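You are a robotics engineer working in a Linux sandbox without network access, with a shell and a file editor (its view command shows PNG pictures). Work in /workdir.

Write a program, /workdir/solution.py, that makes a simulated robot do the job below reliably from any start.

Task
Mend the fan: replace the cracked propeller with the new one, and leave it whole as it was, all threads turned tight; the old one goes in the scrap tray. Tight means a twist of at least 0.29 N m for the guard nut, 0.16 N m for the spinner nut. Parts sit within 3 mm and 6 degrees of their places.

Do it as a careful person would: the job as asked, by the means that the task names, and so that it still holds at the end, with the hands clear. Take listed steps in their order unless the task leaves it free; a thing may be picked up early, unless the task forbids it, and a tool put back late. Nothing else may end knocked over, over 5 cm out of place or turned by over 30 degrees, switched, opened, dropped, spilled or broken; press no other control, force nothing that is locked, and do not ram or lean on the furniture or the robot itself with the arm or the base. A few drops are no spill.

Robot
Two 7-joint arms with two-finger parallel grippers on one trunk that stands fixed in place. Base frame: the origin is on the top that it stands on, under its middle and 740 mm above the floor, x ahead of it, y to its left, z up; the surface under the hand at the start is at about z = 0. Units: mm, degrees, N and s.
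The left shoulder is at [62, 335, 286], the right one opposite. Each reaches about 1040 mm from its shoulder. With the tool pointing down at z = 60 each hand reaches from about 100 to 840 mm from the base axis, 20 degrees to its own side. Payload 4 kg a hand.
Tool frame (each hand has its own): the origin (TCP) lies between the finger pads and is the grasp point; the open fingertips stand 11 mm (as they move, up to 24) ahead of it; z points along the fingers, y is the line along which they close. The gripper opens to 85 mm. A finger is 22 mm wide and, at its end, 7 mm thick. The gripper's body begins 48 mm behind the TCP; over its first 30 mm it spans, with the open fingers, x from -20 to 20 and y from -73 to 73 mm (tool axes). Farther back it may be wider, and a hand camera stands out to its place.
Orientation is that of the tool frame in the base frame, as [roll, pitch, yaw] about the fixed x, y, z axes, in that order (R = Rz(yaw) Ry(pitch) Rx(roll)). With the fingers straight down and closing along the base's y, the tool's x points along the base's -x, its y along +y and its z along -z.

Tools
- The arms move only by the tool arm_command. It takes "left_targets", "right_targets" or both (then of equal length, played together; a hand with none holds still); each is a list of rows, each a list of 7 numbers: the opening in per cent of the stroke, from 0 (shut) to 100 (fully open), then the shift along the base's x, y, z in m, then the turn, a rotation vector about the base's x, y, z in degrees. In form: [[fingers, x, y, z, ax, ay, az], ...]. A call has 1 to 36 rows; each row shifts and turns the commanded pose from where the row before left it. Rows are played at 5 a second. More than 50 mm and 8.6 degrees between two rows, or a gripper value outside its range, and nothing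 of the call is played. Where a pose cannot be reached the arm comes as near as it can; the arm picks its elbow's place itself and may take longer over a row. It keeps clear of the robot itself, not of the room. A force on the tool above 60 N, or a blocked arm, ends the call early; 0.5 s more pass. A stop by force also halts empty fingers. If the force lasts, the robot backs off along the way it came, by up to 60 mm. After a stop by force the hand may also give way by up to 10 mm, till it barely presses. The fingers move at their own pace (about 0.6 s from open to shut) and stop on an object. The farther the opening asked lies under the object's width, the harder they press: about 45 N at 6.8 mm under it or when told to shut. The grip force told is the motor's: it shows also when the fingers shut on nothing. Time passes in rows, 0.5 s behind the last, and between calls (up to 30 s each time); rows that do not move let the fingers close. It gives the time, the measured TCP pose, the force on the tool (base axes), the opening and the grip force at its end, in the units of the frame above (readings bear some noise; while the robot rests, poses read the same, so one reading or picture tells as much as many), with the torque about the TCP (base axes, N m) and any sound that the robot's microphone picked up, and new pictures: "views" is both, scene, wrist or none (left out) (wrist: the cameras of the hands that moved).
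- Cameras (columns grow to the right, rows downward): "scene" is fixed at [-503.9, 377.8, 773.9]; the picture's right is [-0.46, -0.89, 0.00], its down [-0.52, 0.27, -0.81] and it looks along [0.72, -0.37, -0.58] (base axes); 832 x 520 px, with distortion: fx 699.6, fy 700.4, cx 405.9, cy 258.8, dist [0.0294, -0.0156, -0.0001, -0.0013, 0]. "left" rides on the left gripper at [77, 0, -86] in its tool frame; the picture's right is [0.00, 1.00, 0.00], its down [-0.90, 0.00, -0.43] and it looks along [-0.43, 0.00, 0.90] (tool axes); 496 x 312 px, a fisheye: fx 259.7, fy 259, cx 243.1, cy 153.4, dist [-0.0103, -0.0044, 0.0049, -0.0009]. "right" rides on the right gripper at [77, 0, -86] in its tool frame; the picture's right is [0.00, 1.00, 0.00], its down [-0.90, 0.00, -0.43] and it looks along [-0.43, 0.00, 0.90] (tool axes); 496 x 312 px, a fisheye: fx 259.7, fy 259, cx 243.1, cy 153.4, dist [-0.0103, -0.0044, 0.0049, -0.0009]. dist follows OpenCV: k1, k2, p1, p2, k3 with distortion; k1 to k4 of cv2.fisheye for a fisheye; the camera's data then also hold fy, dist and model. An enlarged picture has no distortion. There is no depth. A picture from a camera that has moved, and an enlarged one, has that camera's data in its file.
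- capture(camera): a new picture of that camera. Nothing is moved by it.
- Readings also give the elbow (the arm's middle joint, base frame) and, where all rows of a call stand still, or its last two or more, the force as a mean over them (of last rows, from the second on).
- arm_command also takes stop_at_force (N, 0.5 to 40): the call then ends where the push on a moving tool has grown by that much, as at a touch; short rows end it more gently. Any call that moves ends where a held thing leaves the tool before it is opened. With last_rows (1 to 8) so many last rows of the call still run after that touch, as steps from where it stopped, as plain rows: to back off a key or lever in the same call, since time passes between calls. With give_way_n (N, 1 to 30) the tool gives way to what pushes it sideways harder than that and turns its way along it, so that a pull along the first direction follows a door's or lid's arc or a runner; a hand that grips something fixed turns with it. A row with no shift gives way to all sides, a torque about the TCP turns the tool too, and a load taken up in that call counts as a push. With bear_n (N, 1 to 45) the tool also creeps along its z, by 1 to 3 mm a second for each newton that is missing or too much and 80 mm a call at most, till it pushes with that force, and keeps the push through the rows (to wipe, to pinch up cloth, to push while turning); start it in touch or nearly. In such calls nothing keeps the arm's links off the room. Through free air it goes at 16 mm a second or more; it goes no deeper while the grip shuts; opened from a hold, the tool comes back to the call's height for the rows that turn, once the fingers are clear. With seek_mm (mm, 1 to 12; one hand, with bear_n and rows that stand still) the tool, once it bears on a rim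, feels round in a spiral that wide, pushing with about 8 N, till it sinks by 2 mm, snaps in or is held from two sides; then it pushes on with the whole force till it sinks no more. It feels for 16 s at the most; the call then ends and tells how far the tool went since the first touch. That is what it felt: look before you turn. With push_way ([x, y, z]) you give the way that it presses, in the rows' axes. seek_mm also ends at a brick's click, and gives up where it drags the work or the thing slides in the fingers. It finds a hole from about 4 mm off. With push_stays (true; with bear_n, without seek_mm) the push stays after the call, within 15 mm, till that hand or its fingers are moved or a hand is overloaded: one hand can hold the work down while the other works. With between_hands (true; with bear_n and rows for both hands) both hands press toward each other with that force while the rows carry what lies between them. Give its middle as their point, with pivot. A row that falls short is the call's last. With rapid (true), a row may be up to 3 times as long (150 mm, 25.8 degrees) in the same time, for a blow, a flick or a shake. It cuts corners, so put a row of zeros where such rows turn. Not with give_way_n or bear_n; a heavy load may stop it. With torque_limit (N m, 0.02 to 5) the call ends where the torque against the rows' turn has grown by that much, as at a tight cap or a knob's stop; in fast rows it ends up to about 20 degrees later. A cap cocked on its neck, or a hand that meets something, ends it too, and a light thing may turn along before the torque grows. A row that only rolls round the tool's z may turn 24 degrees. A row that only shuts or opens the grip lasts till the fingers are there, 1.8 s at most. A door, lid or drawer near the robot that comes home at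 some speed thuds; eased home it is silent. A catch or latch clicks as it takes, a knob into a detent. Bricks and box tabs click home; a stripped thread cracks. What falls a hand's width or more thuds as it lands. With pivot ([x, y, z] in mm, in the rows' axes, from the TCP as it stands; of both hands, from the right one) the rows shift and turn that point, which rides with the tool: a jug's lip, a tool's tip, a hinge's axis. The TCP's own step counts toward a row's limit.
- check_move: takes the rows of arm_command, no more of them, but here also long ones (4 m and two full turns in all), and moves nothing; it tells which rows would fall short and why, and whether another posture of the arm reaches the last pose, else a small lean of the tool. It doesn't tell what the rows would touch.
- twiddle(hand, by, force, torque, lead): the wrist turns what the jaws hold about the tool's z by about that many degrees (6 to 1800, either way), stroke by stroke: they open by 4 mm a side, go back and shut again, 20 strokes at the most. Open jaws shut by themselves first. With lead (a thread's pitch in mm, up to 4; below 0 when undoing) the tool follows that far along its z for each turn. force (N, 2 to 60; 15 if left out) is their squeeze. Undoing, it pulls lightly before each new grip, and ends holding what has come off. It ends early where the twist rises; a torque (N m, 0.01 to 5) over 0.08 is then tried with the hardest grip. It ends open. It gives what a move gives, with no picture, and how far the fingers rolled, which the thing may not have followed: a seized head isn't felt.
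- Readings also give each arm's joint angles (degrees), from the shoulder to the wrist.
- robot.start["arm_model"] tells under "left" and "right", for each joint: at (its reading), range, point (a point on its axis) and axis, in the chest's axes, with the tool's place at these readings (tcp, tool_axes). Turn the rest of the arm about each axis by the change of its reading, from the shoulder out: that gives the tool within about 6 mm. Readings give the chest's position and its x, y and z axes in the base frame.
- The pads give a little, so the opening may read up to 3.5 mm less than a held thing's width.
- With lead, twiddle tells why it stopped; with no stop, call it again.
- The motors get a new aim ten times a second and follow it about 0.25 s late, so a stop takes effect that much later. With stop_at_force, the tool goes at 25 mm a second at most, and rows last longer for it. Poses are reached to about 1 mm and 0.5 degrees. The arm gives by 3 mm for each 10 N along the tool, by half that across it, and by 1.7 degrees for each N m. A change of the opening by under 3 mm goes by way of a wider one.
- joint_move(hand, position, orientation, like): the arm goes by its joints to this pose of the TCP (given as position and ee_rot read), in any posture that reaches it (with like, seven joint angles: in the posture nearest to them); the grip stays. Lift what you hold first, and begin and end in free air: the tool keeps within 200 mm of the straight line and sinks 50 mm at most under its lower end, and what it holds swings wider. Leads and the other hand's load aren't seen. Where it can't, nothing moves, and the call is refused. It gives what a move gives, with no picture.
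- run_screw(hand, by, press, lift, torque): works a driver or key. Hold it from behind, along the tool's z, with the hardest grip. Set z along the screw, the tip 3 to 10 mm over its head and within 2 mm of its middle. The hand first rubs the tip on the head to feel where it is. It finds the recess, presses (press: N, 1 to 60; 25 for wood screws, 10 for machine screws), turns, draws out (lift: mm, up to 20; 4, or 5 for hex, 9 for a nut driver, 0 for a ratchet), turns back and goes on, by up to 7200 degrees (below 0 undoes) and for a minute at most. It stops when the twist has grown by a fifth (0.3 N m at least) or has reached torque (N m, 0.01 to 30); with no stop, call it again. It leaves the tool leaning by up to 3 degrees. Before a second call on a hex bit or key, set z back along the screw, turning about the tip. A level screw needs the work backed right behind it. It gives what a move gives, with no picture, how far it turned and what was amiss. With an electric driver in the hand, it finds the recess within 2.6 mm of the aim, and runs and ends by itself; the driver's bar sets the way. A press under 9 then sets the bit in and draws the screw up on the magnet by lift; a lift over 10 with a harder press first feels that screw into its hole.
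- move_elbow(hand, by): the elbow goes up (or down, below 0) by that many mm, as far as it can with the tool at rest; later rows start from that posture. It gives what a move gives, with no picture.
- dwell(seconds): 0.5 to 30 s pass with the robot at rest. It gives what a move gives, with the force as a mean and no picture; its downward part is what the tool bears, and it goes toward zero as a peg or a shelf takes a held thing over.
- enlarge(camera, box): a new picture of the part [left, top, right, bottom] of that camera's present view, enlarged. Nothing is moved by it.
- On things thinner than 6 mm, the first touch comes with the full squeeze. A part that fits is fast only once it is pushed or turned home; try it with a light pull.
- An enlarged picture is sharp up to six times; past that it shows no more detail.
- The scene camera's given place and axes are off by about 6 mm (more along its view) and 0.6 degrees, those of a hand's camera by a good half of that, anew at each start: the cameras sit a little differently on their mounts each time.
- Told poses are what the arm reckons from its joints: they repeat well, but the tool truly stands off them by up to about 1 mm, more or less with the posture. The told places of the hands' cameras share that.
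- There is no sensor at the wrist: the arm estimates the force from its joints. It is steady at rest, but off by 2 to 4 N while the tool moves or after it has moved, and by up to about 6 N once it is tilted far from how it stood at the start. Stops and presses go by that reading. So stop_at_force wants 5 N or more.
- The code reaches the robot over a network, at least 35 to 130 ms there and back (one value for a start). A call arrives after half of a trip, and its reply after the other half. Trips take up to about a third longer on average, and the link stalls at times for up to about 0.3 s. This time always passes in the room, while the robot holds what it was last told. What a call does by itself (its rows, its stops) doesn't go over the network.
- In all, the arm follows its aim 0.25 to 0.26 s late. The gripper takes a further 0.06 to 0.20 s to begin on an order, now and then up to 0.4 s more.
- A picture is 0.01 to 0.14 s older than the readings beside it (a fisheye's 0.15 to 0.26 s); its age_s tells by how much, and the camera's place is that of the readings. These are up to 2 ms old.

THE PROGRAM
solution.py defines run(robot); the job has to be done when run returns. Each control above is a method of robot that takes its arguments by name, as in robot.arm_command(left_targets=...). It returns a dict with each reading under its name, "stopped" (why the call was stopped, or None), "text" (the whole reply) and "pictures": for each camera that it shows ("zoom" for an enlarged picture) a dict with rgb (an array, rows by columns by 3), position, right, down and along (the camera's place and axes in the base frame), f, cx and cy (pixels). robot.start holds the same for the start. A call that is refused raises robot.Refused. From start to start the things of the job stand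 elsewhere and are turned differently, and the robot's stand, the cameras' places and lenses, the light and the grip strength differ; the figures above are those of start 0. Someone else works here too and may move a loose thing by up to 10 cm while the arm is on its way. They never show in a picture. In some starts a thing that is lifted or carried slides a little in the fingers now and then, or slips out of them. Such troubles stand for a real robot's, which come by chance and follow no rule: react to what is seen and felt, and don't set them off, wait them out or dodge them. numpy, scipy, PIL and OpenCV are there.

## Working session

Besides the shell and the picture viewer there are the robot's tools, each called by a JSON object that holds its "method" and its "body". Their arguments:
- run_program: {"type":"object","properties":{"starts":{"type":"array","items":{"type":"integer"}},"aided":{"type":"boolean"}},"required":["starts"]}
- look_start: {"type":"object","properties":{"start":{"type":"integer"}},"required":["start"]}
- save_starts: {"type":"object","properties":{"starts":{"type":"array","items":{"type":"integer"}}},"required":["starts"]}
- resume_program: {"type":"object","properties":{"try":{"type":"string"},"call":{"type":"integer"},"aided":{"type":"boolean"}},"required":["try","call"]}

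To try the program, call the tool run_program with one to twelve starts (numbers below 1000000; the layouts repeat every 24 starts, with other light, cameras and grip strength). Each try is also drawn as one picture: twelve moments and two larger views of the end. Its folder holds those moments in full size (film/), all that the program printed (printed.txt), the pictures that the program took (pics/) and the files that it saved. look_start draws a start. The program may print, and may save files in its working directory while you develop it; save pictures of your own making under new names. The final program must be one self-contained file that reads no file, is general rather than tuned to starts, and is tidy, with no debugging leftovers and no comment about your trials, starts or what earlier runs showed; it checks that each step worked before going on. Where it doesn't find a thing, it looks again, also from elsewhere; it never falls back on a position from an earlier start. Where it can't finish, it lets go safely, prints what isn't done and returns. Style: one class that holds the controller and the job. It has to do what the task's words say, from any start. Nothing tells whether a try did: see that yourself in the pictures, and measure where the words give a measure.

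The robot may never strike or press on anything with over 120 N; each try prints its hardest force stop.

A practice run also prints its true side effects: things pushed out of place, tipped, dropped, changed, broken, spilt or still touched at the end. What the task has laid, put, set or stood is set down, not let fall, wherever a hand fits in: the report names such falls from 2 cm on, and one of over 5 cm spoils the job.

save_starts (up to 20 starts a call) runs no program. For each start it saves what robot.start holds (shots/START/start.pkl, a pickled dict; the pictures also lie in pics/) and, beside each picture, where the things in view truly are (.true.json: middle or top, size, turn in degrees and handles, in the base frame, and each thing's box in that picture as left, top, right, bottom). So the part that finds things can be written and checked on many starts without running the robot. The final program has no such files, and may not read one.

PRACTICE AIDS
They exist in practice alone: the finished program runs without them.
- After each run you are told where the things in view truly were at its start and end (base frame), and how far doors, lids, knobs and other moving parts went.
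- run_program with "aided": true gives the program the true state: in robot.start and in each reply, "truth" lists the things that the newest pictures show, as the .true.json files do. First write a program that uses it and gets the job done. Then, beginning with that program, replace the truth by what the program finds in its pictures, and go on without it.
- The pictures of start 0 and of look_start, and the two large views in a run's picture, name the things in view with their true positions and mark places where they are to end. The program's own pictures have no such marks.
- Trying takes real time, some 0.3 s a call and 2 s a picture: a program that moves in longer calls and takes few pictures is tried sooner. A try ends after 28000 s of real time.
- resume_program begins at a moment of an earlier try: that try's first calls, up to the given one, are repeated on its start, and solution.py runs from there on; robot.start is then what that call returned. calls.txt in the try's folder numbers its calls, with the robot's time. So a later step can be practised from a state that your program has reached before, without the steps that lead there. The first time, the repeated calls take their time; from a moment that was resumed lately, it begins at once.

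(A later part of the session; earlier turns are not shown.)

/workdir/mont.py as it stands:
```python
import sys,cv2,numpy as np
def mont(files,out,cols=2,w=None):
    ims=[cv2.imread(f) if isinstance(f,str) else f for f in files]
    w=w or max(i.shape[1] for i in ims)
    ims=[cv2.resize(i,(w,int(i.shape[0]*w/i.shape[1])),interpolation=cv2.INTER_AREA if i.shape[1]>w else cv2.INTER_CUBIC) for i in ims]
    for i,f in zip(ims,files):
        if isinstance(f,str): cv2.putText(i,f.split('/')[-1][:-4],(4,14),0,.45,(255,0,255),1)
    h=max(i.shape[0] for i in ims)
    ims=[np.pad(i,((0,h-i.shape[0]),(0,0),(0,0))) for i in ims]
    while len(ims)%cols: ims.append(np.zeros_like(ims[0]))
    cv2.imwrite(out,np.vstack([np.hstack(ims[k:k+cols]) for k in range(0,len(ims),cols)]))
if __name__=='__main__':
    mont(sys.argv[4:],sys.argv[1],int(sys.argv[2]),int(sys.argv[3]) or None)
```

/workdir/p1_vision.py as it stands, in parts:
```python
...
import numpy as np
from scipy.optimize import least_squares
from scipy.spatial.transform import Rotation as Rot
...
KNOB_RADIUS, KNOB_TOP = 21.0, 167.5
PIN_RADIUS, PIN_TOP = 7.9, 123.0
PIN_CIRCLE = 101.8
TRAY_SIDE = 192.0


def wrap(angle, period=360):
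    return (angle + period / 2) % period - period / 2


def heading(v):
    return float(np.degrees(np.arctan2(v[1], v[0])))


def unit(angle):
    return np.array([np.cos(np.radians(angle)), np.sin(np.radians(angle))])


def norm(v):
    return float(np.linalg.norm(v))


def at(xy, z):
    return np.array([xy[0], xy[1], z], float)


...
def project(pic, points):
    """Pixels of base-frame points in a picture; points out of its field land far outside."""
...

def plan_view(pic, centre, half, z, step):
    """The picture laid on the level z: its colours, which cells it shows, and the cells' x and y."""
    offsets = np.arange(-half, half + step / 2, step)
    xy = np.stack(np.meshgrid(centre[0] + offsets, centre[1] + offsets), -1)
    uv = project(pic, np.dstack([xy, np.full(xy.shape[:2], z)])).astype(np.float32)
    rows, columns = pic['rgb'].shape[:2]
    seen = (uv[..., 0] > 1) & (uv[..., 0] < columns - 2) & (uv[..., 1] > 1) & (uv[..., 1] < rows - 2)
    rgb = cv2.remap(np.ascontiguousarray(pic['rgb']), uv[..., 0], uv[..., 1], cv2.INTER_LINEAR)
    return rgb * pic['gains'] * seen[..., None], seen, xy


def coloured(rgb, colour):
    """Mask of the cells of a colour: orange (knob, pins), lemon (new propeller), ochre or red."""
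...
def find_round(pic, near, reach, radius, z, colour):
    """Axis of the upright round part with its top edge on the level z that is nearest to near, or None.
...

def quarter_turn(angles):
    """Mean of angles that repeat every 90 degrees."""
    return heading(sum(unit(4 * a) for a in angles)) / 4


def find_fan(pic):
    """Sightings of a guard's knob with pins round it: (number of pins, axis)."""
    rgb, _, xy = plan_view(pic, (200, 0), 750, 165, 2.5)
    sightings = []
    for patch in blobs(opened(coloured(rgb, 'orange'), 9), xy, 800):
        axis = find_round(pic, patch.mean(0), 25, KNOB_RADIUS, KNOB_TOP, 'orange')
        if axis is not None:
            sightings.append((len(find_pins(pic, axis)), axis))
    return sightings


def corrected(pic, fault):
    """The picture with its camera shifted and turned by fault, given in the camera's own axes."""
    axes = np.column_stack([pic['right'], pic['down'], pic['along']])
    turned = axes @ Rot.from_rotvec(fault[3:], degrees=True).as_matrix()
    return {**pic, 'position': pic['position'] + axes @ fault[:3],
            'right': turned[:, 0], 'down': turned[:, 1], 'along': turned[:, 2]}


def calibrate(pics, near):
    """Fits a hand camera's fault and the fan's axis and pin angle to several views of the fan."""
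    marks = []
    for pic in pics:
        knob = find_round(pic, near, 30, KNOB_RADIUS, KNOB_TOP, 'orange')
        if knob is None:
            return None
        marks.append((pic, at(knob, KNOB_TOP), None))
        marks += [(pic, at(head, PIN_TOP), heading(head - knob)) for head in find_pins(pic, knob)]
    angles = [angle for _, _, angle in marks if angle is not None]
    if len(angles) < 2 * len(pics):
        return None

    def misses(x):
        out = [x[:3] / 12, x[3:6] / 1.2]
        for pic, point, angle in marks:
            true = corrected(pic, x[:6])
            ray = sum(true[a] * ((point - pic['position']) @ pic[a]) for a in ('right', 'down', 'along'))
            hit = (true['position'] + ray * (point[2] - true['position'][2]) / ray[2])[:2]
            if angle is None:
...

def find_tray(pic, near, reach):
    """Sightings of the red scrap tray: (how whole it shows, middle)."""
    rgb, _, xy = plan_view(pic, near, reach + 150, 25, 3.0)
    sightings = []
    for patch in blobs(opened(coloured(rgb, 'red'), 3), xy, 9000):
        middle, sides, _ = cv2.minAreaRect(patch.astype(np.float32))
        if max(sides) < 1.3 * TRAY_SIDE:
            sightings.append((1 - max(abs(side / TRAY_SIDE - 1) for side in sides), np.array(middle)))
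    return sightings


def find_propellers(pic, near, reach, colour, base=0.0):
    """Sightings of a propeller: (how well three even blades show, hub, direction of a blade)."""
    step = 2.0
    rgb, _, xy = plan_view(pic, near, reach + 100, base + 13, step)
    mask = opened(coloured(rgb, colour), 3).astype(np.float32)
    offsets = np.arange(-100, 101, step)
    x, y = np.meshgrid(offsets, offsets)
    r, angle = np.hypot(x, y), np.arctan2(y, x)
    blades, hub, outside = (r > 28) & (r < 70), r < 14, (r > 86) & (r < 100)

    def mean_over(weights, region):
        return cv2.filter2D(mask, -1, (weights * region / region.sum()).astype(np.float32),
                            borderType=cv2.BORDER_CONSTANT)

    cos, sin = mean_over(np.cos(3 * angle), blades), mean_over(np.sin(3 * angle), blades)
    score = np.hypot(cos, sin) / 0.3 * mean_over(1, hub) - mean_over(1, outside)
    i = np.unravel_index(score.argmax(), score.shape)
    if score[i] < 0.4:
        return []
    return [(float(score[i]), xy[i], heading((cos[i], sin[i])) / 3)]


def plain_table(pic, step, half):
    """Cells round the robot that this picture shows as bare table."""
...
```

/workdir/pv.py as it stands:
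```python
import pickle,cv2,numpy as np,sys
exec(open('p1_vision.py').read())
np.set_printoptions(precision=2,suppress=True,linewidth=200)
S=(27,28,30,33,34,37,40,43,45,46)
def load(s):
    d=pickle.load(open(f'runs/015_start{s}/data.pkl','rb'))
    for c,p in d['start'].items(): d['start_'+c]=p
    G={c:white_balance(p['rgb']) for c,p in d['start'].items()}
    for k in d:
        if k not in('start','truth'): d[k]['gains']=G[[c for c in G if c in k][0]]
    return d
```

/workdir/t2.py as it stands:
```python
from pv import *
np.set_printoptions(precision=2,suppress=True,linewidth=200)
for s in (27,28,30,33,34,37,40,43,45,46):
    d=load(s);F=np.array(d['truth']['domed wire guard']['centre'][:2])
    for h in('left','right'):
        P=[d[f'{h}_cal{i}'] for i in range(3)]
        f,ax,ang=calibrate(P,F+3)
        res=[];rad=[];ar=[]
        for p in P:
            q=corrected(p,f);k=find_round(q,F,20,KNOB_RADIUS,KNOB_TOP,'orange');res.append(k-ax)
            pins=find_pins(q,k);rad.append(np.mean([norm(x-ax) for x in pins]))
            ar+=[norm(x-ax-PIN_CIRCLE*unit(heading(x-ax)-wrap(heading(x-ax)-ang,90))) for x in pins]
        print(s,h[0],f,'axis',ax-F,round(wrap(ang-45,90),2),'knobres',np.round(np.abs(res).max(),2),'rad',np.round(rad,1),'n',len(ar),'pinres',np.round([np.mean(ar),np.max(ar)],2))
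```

View /workdir/v/a.png

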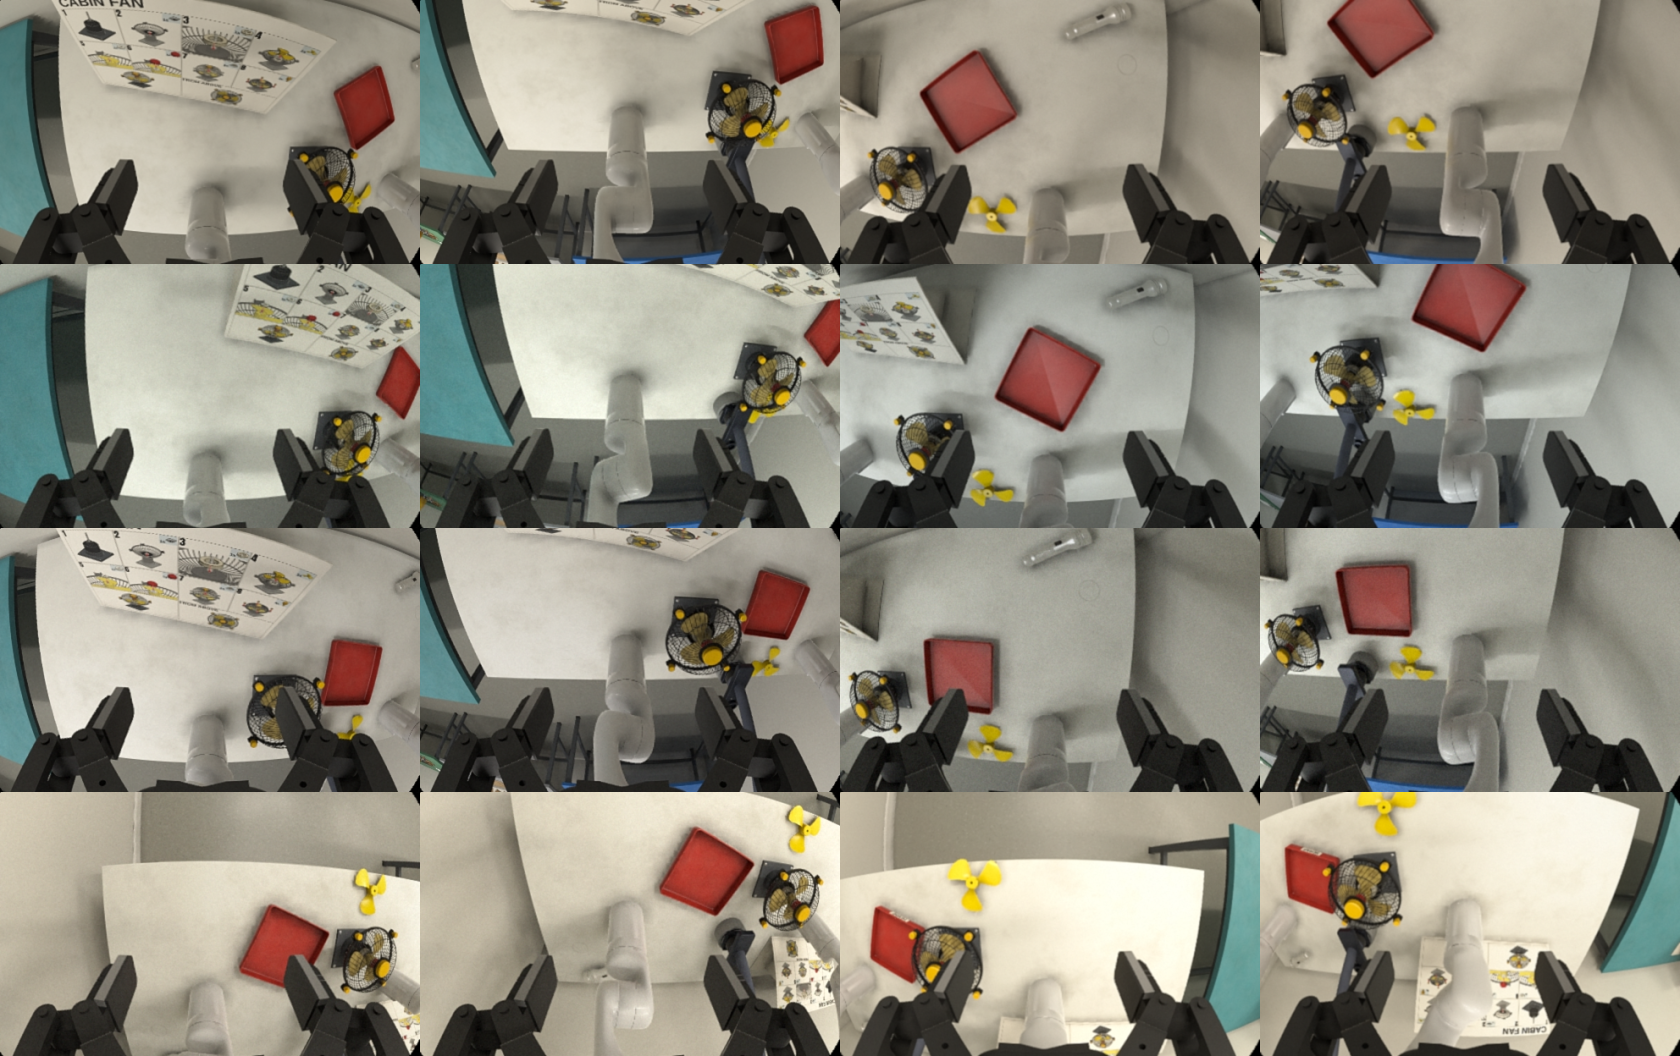

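View /workdir/v/b.png

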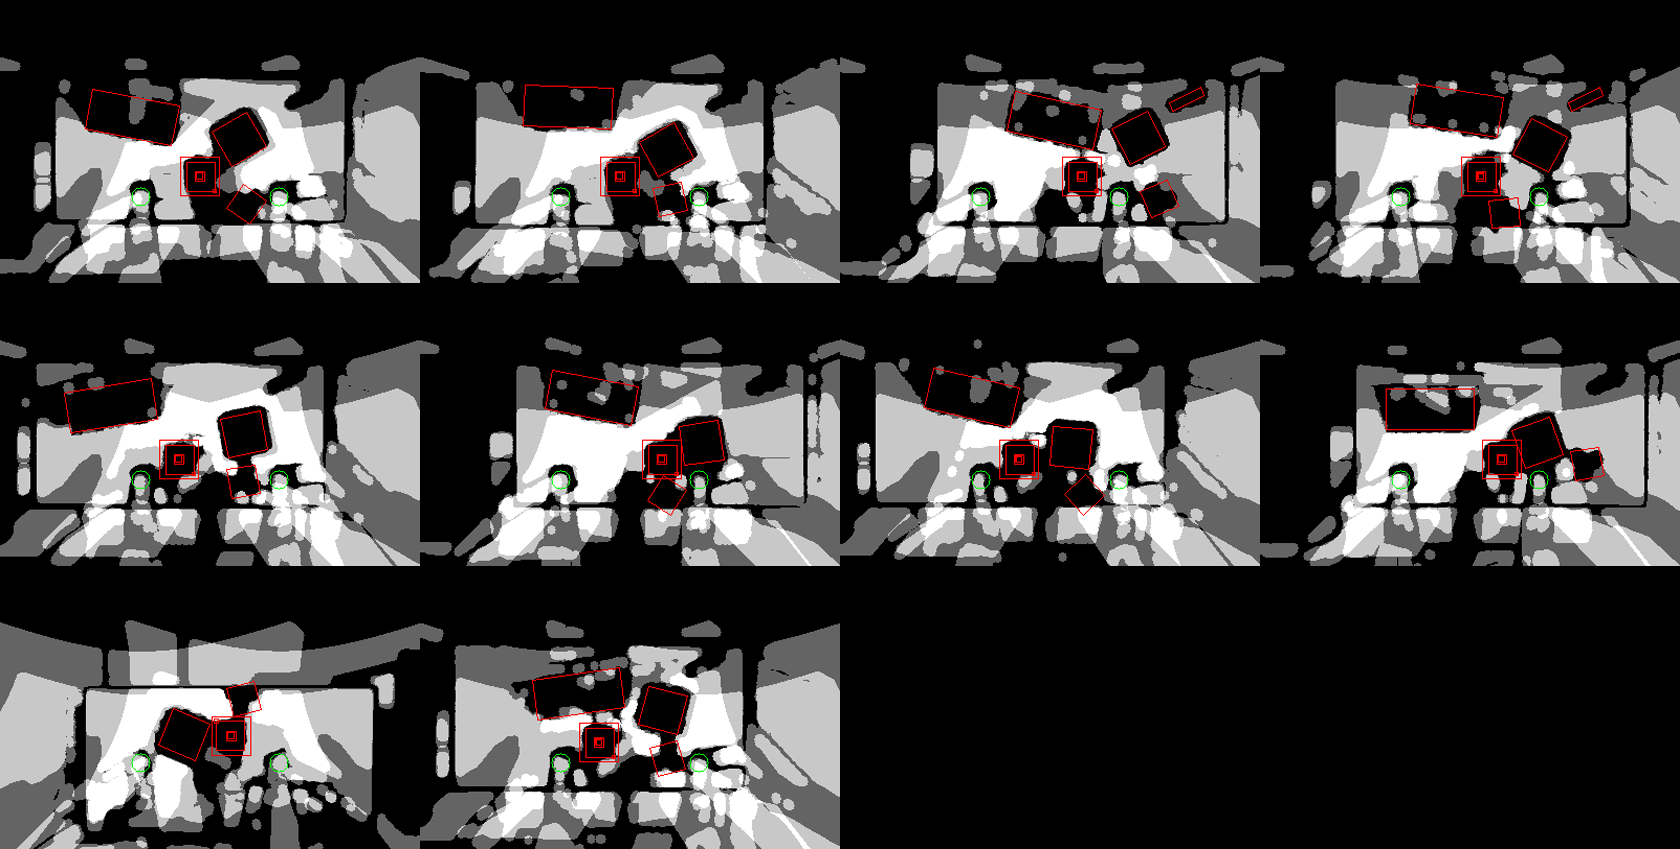

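```bash
cd /workdir && cat > t6.py <<'EOF'
from pv import *
from mont import mont
ims=[]
for s in (45,27,34):
    d=load(s);F=np.array(d['truth']['domed wire guard']['centre'][:2])
    for h in ('left','right'):
      for i in range(3):
        p=d[f'{h}_cal{i}']
        rgb,seen,xy=plan_view(p,F,50,KNOB_TOP,.4)
        im=np.clip(rgb,0,255).astype(np.uint8)[...,::-1].copy()
        m=coloured(cv2.GaussianBlur(rgb,(0,0),1),'orange')
        c=cv2.findContours(m.astype(np.uint8),cv2.RETR_LIST,cv2.CHAIN_APPROX_NONE)[0]
        cv2.drawContours(im,c,-1,(255,0,255),1)
        k=find_round(p,F,30,KNOB_RADIUS,KNOB_TOP,'orange')
        if k is not None: cv2.circle(im,tuple(((k-F+50)/.4).astype(int)),int(21/.4),(0,255,0))
        ims.append(im)
mont(ims,'v/a.png',6,280)
EOF
python3 t6.py
```

```text
(no output)
```

View /workdir/v/a.png

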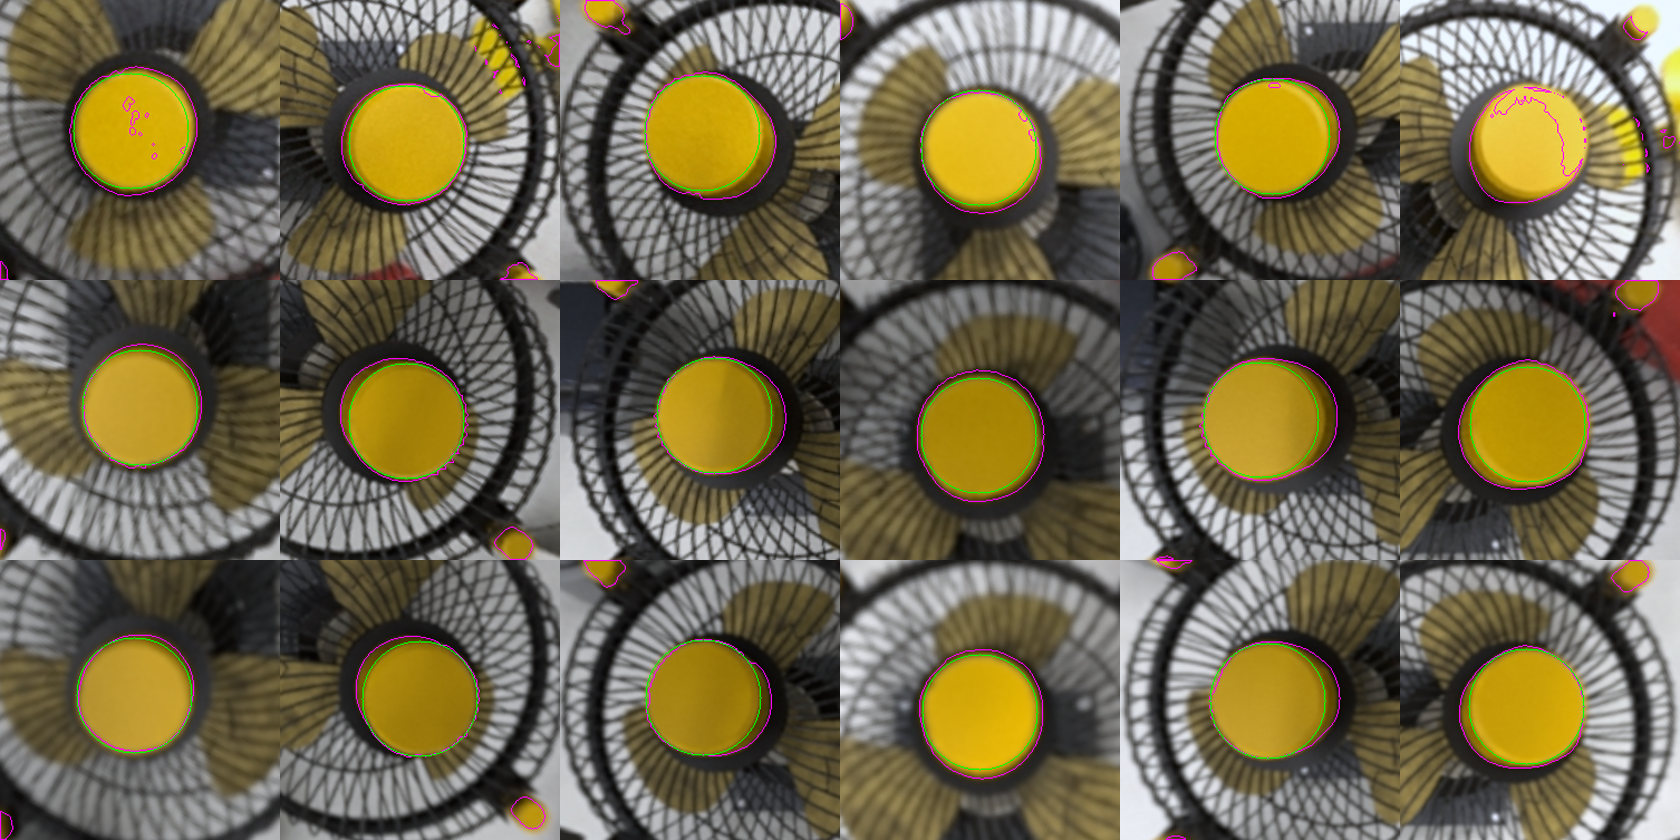

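```bash
cd /workdir && python3 - <<'EOF'
s=open('p1_vision.py').read()
a=s.index('def plan_view');b=s.index('def quarter_turn')
new='''def sample(pic, xy, z):
    """Colours that a picture shows at a grid of points on the level z, and which of them it shows."""
    uv = project(pic, np.dstack([xy, np.full(xy.shape[:2], z)])).astype(np.float32)
    rows, columns = pic['rgb'].shape[:2]
    seen = (uv[..., 0] > 1) & (uv[..., 0] < columns - 2) & (uv[..., 1] > 1) & (uv[..., 1] < rows - 2)
    rgb = cv2.remap(pic['rgb'].astype(np.float32), uv[..., 0], uv[..., 1], cv2.INTER_LINEAR)
    return rgb * pic['gains'] * seen[..., None], seen


def grid(centre, half, step):
    offsets = np.arange(-half, half + step / 2, step)
    return np.stack(np.meshgrid(centre[0] + offsets, centre[1] + offsets), -1)


def plan_view(pic, centre, half, z, step):
    """The picture laid on the level z: the cells' colours, and their x and y."""
    xy = grid(centre, half, step)
    return sample(pic, xy, z)[0], xy


def coloured(rgb, colour):
    """Mask of a colour: orange (knob, pins), lemon (new propeller), ochre (old one), red or pale."""
    r, g, b = rgb[..., 0], rgb[..., 1], rgb[..., 2]
    if colour == 'red':
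        return (r - np.maximum(g, b) > 0.3 * r + 6) & (g - b < 0.3 * (r - b))
    if colour == 'pale':
        return (np.ptp(rgb, axis=-1) < 0.16 * rgb.max(-1)) & (g > 70)
    hue = 60 * (g - b) / np.maximum(r - b, 1)
    low, high, purity = {'orange': (28, 55, 0.36), 'lemon': (47, 68, 0.5), 'ochre': (34, 60, 0.33)}[colour]
    return (hue > low) & (hue < high) & (r - b > purity * r + 6)


def warmth(rgb):
    return rgb[..., 0] - rgb[..., 2]


def blobs(mask, xy, least):
    """The patches of a mask that cover at least so many mm2, as arrays of their cells' x and y."""
    step = xy[0, 1, 0] - xy[0, 0, 0]
    count, labels, stats, _ = cv2.connectedComponentsWithStats(mask.astype(np.uint8))
    return [xy[labels == i] for i in range(1, count) if stats[i, cv2.CC_STAT_AREA] * step ** 2 >= least]


def opened(mask, cells):
    kernel = cv2.getStructuringElement(cv2.MORPH_ELLIPSE, (cells, cells))
    return cv2.morphologyEx(mask.astype(np.uint8), cv2.MORPH_OPEN, kernel) > 0


def ring_mean(image, step, inner, outer, weight=None):
    """For each cell, the image's mean over a ring round it, if wanted weighted by the bearing."""
    x, y = np.moveaxis(grid((0, 0), step * np.ceil(outer / step), step), -1, 0)
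    ring = (np.hypot(x, y) >= inner) & (np.hypot(x, y) <= outer)
    kernel = ring / ring.sum() * (weight(np.arctan2(y, x)) if weight else 1)
    return cv2.filter2D(image.astype(np.float32), -1, kernel.astype(np.float32), borderType=cv2.BORDER_CONSTANT)


def peaks(score, xy, least, apart):
    """Places where a score is the highest for so many cells round, the best first."""
    top = (score >= least) & (score == maximum_filter(score, 2 * apart + 1))
    return xy[top][np.argsort(-score[top])][:12]


def fit_circle(points):
    """Middle, radius and median miss of the circle through 2-D points, ignoring stray ones."""
    mean, keep = points.mean(0), np.ones(len(points), bool)
    p = points - mean
    for _ in range(5):
        a, b, c = np.linalg.lstsq(np.column_stack([2 * p[keep], np.ones(keep.sum())]),
                                  (p[keep] ** 2).sum(1), rcond=None)[0]
        radius = np.sqrt(max(c + a * a + b * b, 0))
        miss = abs(np.linalg.norm(p - (a, b), axis=1) - radius)
        keep = miss <= 2.5 * np.median(miss)
    return mean + (a, b), radius, np.median(miss)


def trace_rim(pic, middle, radius, z, bearings, shade):
    """Middle of the circle of about that radius along which shade falls off outwards, or None."""
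    for play in (0.4, 0.2):
        radii = radius * np.linspace(1 - play, 1 + play, int(200 * play))
        xy = middle + unit(bearings).T[:, None] * radii[:, None]
        rgb, seen = sample(pic, xy, z)
        edge = gaussian_filter1d(shade(rgb), 3, axis=1, order=1, mode='nearest').argmin(1)
        middle, size, miss = fit_circle(xy[np.arange(len(xy)), edge])
    return middle if seen.all() and abs(size / radius - 1) < 0.17 and miss < 0.035 * radius else None


def nearest(places, near, reach):
    places = [place for place in places if place is not None and norm(place - near) <= reach]
    return min(places, key=lambda place: norm(place - near), default=None)


def find_round(pic, near, reach, radius, z, colour):
    """Axes of the upright round parts of a colour that have their top edge on the level z.

    Only the half of the outline away from the camera is traced: the rest is the part's side.
    """
    step = radius / 8
    rgb, xy = plan_view(pic, near, reach + 2 * radius, z, step)
    strength = warmth(rgb) * coloured(rgb, colour)
    score = ring_mean(strength, step, 0, radius) - ring_mean(strength, step, 1.4 * radius, 1.9 * radius)
    score /= ring_mean(rgb[..., 0], step, 0, radius) + 40
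    found = []
    for guess in peaks(score, xy, 0.22, 12):
        away = heading(guess - pic['position'][:2])
        found.append(trace_rim(pic, guess, radius, z, away + np.arange(-100, 101, 4), warmth))
    return [axis for axis in found if axis is not None and norm(axis - near) <= reach]


def find_knob(pic, near, reach, z=KNOB_TOP):
    return nearest(find_round(pic, near, reach, KNOB_RADIUS, z, 'orange'), near, reach)


def find_pins(pic, axis):
    """The pin heads that stand round the fan's axis."""
    heads = find_round(pic, axis, PIN_CIRCLE + 13, PIN_RADIUS, PIN_TOP, 'orange')
    return [head for head in heads if norm(head - axis) > PIN_CIRCLE - 13]


def find_bores(pic, near, reach, z, colour):
    """Middles of the dark bores in plain tops of a colour on the level z, the clearest first."""
    step = 0.5
    rgb, xy = plan_view(pic, near, reach + 10, z, step)
    light = np.log(rgb.mean(2) + 10)
    top = ring_mean(light, step, 5, 9)
    unrest = np.sqrt(np.maximum(ring_mean(light ** 2, step, 5, 9) - top ** 2, 0))
    score = top - ring_mean(light, step, 0, BORE_RADIUS) - 2 * unrest
    score *= ring_mean(coloured(rgb, colour), step, 5, 9) > 0.85

    def darkness(rgb):
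        light = np.log(rgb.mean(2) + 10)
        return np.minimum(light[:, -1:] - light, 0.25)

    found = [trace_rim(pic, guess, BORE_RADIUS, z, np.arange(0, 360, 6), darkness)
             for guess in peaks(score, xy, 0.06, 20)]
    return [bore for bore in found if bore is not None and norm(bore - near) <= reach]


def find_lying_pins(pic, near, reach, z):
    """Pins that lie on their sides with their axes on the level z: (tip, direction of the head)."""
    step = max(0.2, reach / 250)
    rgb, xy = plan_view(pic, near, reach + 30, z, step)
    found = []
    for patch in blobs(opened(coloured(rgb, 'orange'), 3), xy, 190):
        offsets = patch - patch.mean(0)
        far = np.linalg.norm(offsets, axis=1)
        way = unit(heading(offsets[far > far.max() - 2.5].mean(0)))
        along, across = offsets @ way, offsets @ (-way[1], way[0])
        shank = abs(along - along.max() + 5) < 2.5
        if 24 < np.ptp(along) < 36 and 13 < np.ptp(across) < 24 and shank.any() and np.ptp(across[shank]) < 9.5:
            tip = patch.mean(0) + way * along.max()
            if norm(tip - near) <= reach:
                found.append((tip, heading(-way)))
    return found


def find_lugs(pic, axis, z):
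    """Bearing, to a quarter turn, of the dome's four lugs on the level z, or None."""
    bearings = np.arange(0, 360, 0.5)
    xy = axis + unit(bearings).T[:, None] * np.linspace(PIN_CIRCLE - 1, PIN_CIRCLE + 5, 7)[:, None]
    rgb, seen = sample(pic, xy, z)
    light, seen = np.log(rgb.mean(2) + 10).mean(1), seen.all(1)
    contrast = (np.roll(light, 18) + np.roll(light, -18)) / 2 - light
    contrast *= seen & np.roll(seen, 18) & np.roll(seen, -18)
    score = gaussian_filter1d(contrast, 5, mode='wrap').reshape(4, -1).sum(0)
    return bearings[score.argmax()] if score.max() > 1 else None


'''
s=s[:a]+new+s[b:]
a=s.index('def find_fan');b=s.index('def corrected')
s=s[:a]+'''def find_fan(pic):
    """Sightings of a guard's knob with pins round it: (number of pins, axis)."""
    return [(len(find_pins(pic, axis)), axis)
            for axis in find_round(pic, (200, 0), 700, KNOB_RADIUS, KNOB_TOP, 'orange')]


'''+s[b:]
s=s.replace("""        knob = find_round(pic, near, 30, KNOB_RADIUS, KNOB_TOP, 'orange')
        if knob is None:
            return None
        marks.append((pic, at(knob, KNOB_TOP), None))
        marks += [(pic, at(head, PIN_TOP), heading(head - knob)) for head in find_pins(pic, knob)]
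    angles = [angle for _, _, angle in marks if angle is not None]
    if len(angles) < 2 * len(pics):
""","""        knob = find_knob(pic, near, 30)
        if knob is not None:
            marks.append((pic, at(knob, KNOB_TOP), None))
            marks += [(pic, at(head, PIN_TOP), heading(head - knob)) for head in find_pins(pic, knob)]
    angles = [angle for _, _, angle in marks if angle is not None]
    if len(angles) < 6 or len(marks) < len(angles) + 3:
""")
s=s.replace("from scipy.optimize","from scipy.ndimage import gaussian_filter1d, maximum_filter\nfrom scipy.optimize")
s=s.replace("TRAY_SIDE = 192.0","BORE_RADIUS = 3.5\nTRAY_SIDE = 192.0")
a=s.index('def find_tray')
s=s[:a]+'''def find_tray(pic, near, reach):
    """Sightings of the red scrap tray: (how whole it shows, middle)."""
    rgb, xy = plan_view(pic, near, reach + 150, 25, 3.0)
    sightings = []
    for patch in blobs(opened(coloured(rgb, 'red'), 3), xy, 9000):
        middle, sides, _ = cv2.minAreaRect(patch.astype(np.float32))
        if max(sides) < 1.3 * TRAY_SIDE:
            sightings.append((1 - max(abs(side / TRAY_SIDE - 1) for side in sides), np.array(middle)))
    return sightings


def find_propellers(pic, near, reach, colour, foot=0.0):
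    """Sightings of a propeller: (how well three even blades show, hub, direction of a blade)."""
    step = 2.0
    rgb, xy = plan_view(pic, near, reach + 100, foot + 13, step)
    mask = opened(coloured(rgb, colour), 3)
    cos = ring_mean(mask, step, 28, 70, lambda bearing: np.cos(3 * bearing))
    sin = ring_mean(mask, step, 28, 70, lambda bearing: np.sin(3 * bearing))
    score = np.hypot(cos, sin) / 0.3 * ring_mean(mask, step, 0, 14) - ring_mean(mask, step, 86, 100)
    i = np.unravel_index(score.argmax(), score.shape)
    return [(float(score[i]), xy[i], heading((cos[i], sin[i])) / 3)] if score[i] > 0.4 else []


def bare_table(pic, xy):
    """The cells that a hand camera's picture shows as one stretch of bare table under it."""
    light = cv2.GaussianBlur(np.log(pic['rgb'].mean(2, dtype=np.float32) + 8), (0, 0), 1.3)
    slope = np.hypot(cv2.Sobel(light, cv2.CV_32F, 1, 0), cv2.Sobel(light, cv2.CV_32F, 0, 1)) / 8
    plain = (slope < 0.018) & coloured(pic['rgb'] * pic['gains'], 'pale')
    plain[FINGER_ROW:] = False
    bare = opened(sample({**pic, 'rgb': np.dstack([plain] * 3), 'gains': 1}, xy, 0)[0][..., 0] > 0.9, 9)
    labels = cv2.connectedComponents(bare.astype(np.uint8))[1]
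    under = labels[bare & (np.linalg.norm(xy - pic['position'][:2], axis=2) < 220)]
    return labels == np.bincount(under).argmax() if len(under) else np.zeros_like(bare)
'''
s=s.replace("TRAY_SIDE = 192.0","TRAY_SIDE = 192.0\nFINGER_ROW = 186")
open('p1_vision.py','w').write(s)
t=open('t2.py').read().replace("find_round(q,F,20,KNOB_RADIUS,KNOB_TOP,'orange')","find_knob(q,F,20)")
open('t2.py','w').write(t)
EOF
time python3 t2.py; cat t1.py t4.py
```

```text
27 l [-2.98  4.44  1.39  0.03  0.11  0.14] axis [0.41 0.58] -0.41 knobres 0.4 rad [101.9 101.8 101.7] n 10 pinres [0.4  0.68]
27 r [-0.31  1.08  8.44 -0.58  0.09  0.02] axis [-1.34  0.58] 0.37 knobres 0.27 rad [101.5 101.9 102. ] n 11 pinres [0.47 0.83]
28 l [-0.86 -5.09  1.82  0.04 -0.14 -0.08] axis [-0.94  0.24] -0.47 knobres 0.35 rad [101.7 102.1 101.7] n 11 pinres [0.45 0.87]
28 r [-1.41  0.64 -0.89  0.07  0.25  0.13] axis [0.28 0.46] -0.21 knobres 0.27 rad [101.6 101.7 101.9] n 11 pinres [0.34 0.55]
30 l [-1.3  -1.03 -3.94 -0.19 -0.31  0.03] axis [0.48 0.98] -0.35 knobres 0.48 rad [101.5 102.3 101.9] n 13 pinres [ 4.58 52.06]
30 r [ 1.88 -0.44  4.02 -0.05  0.44  0.21] axis [-0.58 -0.31] -0.12 knobres 0.32 rad [101.5 101.8 102. ] n 11 pinres [0.55 0.84]
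33 l [ 1.65  0.84 -2.93  0.2   0.26  0.35] axis [-1.91 -0.59] -0.59 knobres 0.67 rad [101.3 101.7 102. ] n 13 pinres [ 3.98 42.64]
33 r [-1.73 -0.34  6.76 -0.06  0.11  0.29] axis [ 0.88 -0.11] -0.54 knobres 0.71 rad [101.7 100.1 102.1] n 13 pinres [ 5.33 37.4 ]
34 l [ 2.06  0.55 -4.47  0.07 -0.79 -0.32] axis [ 0.31 -0.59] -0.17 knobres 0.47 rad [101.7 101.9 102. ] n 11 pinres [0.77 1.61]
34 r [-0.71  3.51  0.21 -0.03  0.08  0.02] axis [-0.79  0.87] -0.09 knobres 0.31 rad [101.5 101.8 101.9] n 12 pinres [0.42 0.87]
37 l [ 3.32  3.05  0.93 -0.01 -0.14  0.11] axis [-0.15 -0.67] -0.27 knobres 0.5 rad [ 99.9 101.5 101.9] n 15 pinres [11.77 71.49]
37 r [ 0.85 -0.13 -2.78  0.05 -0.06  1.27] axis [0.12 0.42] -1.28 knobres 0.71 rad [101.4  98.5 100.4] n 14 pinres [16.46 74.72]
40 l [ 1.89  3.3  -2.36 -0.27 -0.24 -0.14] axis [0.4  0.53] 0.14 knobres 0.26 rad [101.2 102.  102. ] n 11 pinres [0.57 0.87]
40 r [ 1.94  2.91  5.84 -0.47  0.01  0.04] axis [-1.04  0.33] 0.08 knobres 0.23 rad [101.6 101.6 102.5] n 11 pinres [0.74 1.41]
43 l [ 0.83  4.23 -4.5   0.14  0.12  0.03] axis [1.2  0.57] 0.13 knobres 0.22 rad [101.7 102.1 101.7] n 11 pinres [0.59 1.1 ]
43 r [ 2.53  0.2  -1.79 -0.37  0.16  0.07] axis [-0.17  0.  ] -0.18 knobres 0.55 rad [101.7 101.6 102.3] n 11 pinres [0.6 1. ]
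45 l [-38.71  11.84   9.15   0.15  13.08 -25.91] axis [12.9  -0.51] 29.08 knobres 0.25 rad [101.4 103.  102.7] n 12 pinres [12.04 77.65]
45 r [-0.54  2.11 -2.72 -0.37  0.62 -0.45] axis [ 0.45 -0.7 ] 0.47 knobres 0.33 rad [101.5 101.9  99.8] n 12 pinres [ 4.13 43.51]
46 l [ 0.73  2.35 -0.61 -0.12  0.09 -0.31] axis [0.05 1.15] 0.26 knobres 0.25 rad [101.3 101.9 101.8] n 12 pinres [ 5.42 59.67]
46 r [ 2.65 -0.4   0.74  0.05  0.34 -0.95] axis [-1.04 -0.25] 0.88 knobres 0.61 rad [101.4 101.7 100.9] n 13 pinres [ 5.94 71.2 ]
from pv import *
import time
np.set_printoptions(precision=2,suppress=True,linewidth=200)
for s in (27,28,30,33,34,37,40,43,45,46):
    d=load(s);F=np.array(d['truth']['domed wire guard']['centre'][:2]);t=time.time()
    print(s,end=' ')
    for k,p in [('sS',d['start']['scene'])]+[(k,d[k]) for k in d if k not in('start','truth')]:
        print(k[0]+k[-2:],[(n,(a-F).round().astype(int).tolist()) for n,a in find_fan(p)],end=' ')
    print(round(time.time()-t,1))
from pv import *
for s in S:
    d=load(s);T=d['truth'];tr=np.array(T['scrap']['top'][:2]);p=T['new propeller'];c=np.array(p['centre'][:2])+Rot.from_euler('z',p['yaw']+90,degrees=True).apply([3,5,0])[:2]
    K=['start_left','start_right','left_front','right_front','left_back','right_back','scene','left_cal0','right_cal0']
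    print(s,'tray',' '.join(f"{k[0]}{k[-2:]}:{q:.2f}{(m-tr).round().astype(int).tolist()}" for k in K for q,m in find_tray(d[k],(200,0),700)).replace(', ',','))
    print('   prop',' '.join(f"{k[0]}{k[-2:]}:{q:.2f}{(m-c).round().astype(int).tolist()}{wrap(a-p['yaw'],120):.0f}" for k in K for q,m,a in find_propellers(d[k],(200,0),700,'lemon')).replace(', ',','))
real	0m8.660s
user	0m8.332s
sys	0m0.389s
```

```bash
cd /workdir && cat > t7.py <<'EOF'
from pv import *
T=[];Fa=[]
for s in S:
    d=load(s);F=np.array(d['truth']['domed wire guard']['centre'][:2])
    for k in d:
        if 'cal' not in k: continue
        p=d[k];kn=find_knob(p,F,30)
        step=1
        rgb,xy=plan_view(p,F,140,PIN_TOP,step)
        st=warmth(rgb)*coloured(rgb,'orange')
        score=(ring_mean(st,step,0,8)-ring_mean(st,step,11,15))/(ring_mean(rgb[...,0],step,0,8)+40)
        for h in find_pins(p,kn):
            i,j=np.round((h-F+140)).astype(int)[::-1]
            c=rgb[i-3:i+4,j-3:j+4].reshape(-1,3);m=c.mean(0)
            v=(round(float(score[i-3:i+4,j-3:j+4].max()),2),round(float(60*(m[1]-m[2])/(m[0]-m[2]))),round(float(1-m[2]/m[0]),2),int(m[0]),round(float(c[:,0].std()/m[0]),2))
            (T if abs(wrap(heading(h-kn)-45,90))<5 else Fa).append(v)
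T=np.array(T);print(len(T),np.percentile(T,[0,1,5,50,95,100],axis=0));print(np.array(Fa))
EOF
python3 t7.py
```

```text
219 [[  0.47  44.     0.62 129.     0.  ]
 [  0.5   44.     0.67 133.9    0.  ]
 [  0.56  45.     0.7  150.     0.  ]
 [  0.68  47.     0.92 193.     0.01]
 [  0.75  48.     0.99 234.1    0.02]
 [  0.78  54.     1.   249.     0.02]]
[[  0.3   42.     0.72  89.     0.31]
 [  0.43  52.     0.91 182.     0.01]
 [  0.55  53.     0.94 213.     0.04]
 [  0.41  52.     0.87 195.     0.01]
 [  0.43  53.     1.   166.     0.01]
 [  0.52  53.     0.99 197.     0.  ]
 [  0.31  50.     0.55 192.     0.02]
 [  0.54  52.     0.95 194.     0.01]
 [  0.33  50.     0.72 148.     0.34]
 [  0.32  50.     0.57 197.     0.03]
 [  0.5   53.     1.   199.     0.01]
 [  0.48  54.     0.83 223.     0.03]
 [  0.4   55.     0.83 229.     0.01]
 [  0.41  54.     0.87 232.     0.01]
 [  0.34  53.     0.86 221.     0.06]
 [  0.3   43.     0.53 106.     0.29]
 [  0.3   43.     0.51 109.     0.24]]
```

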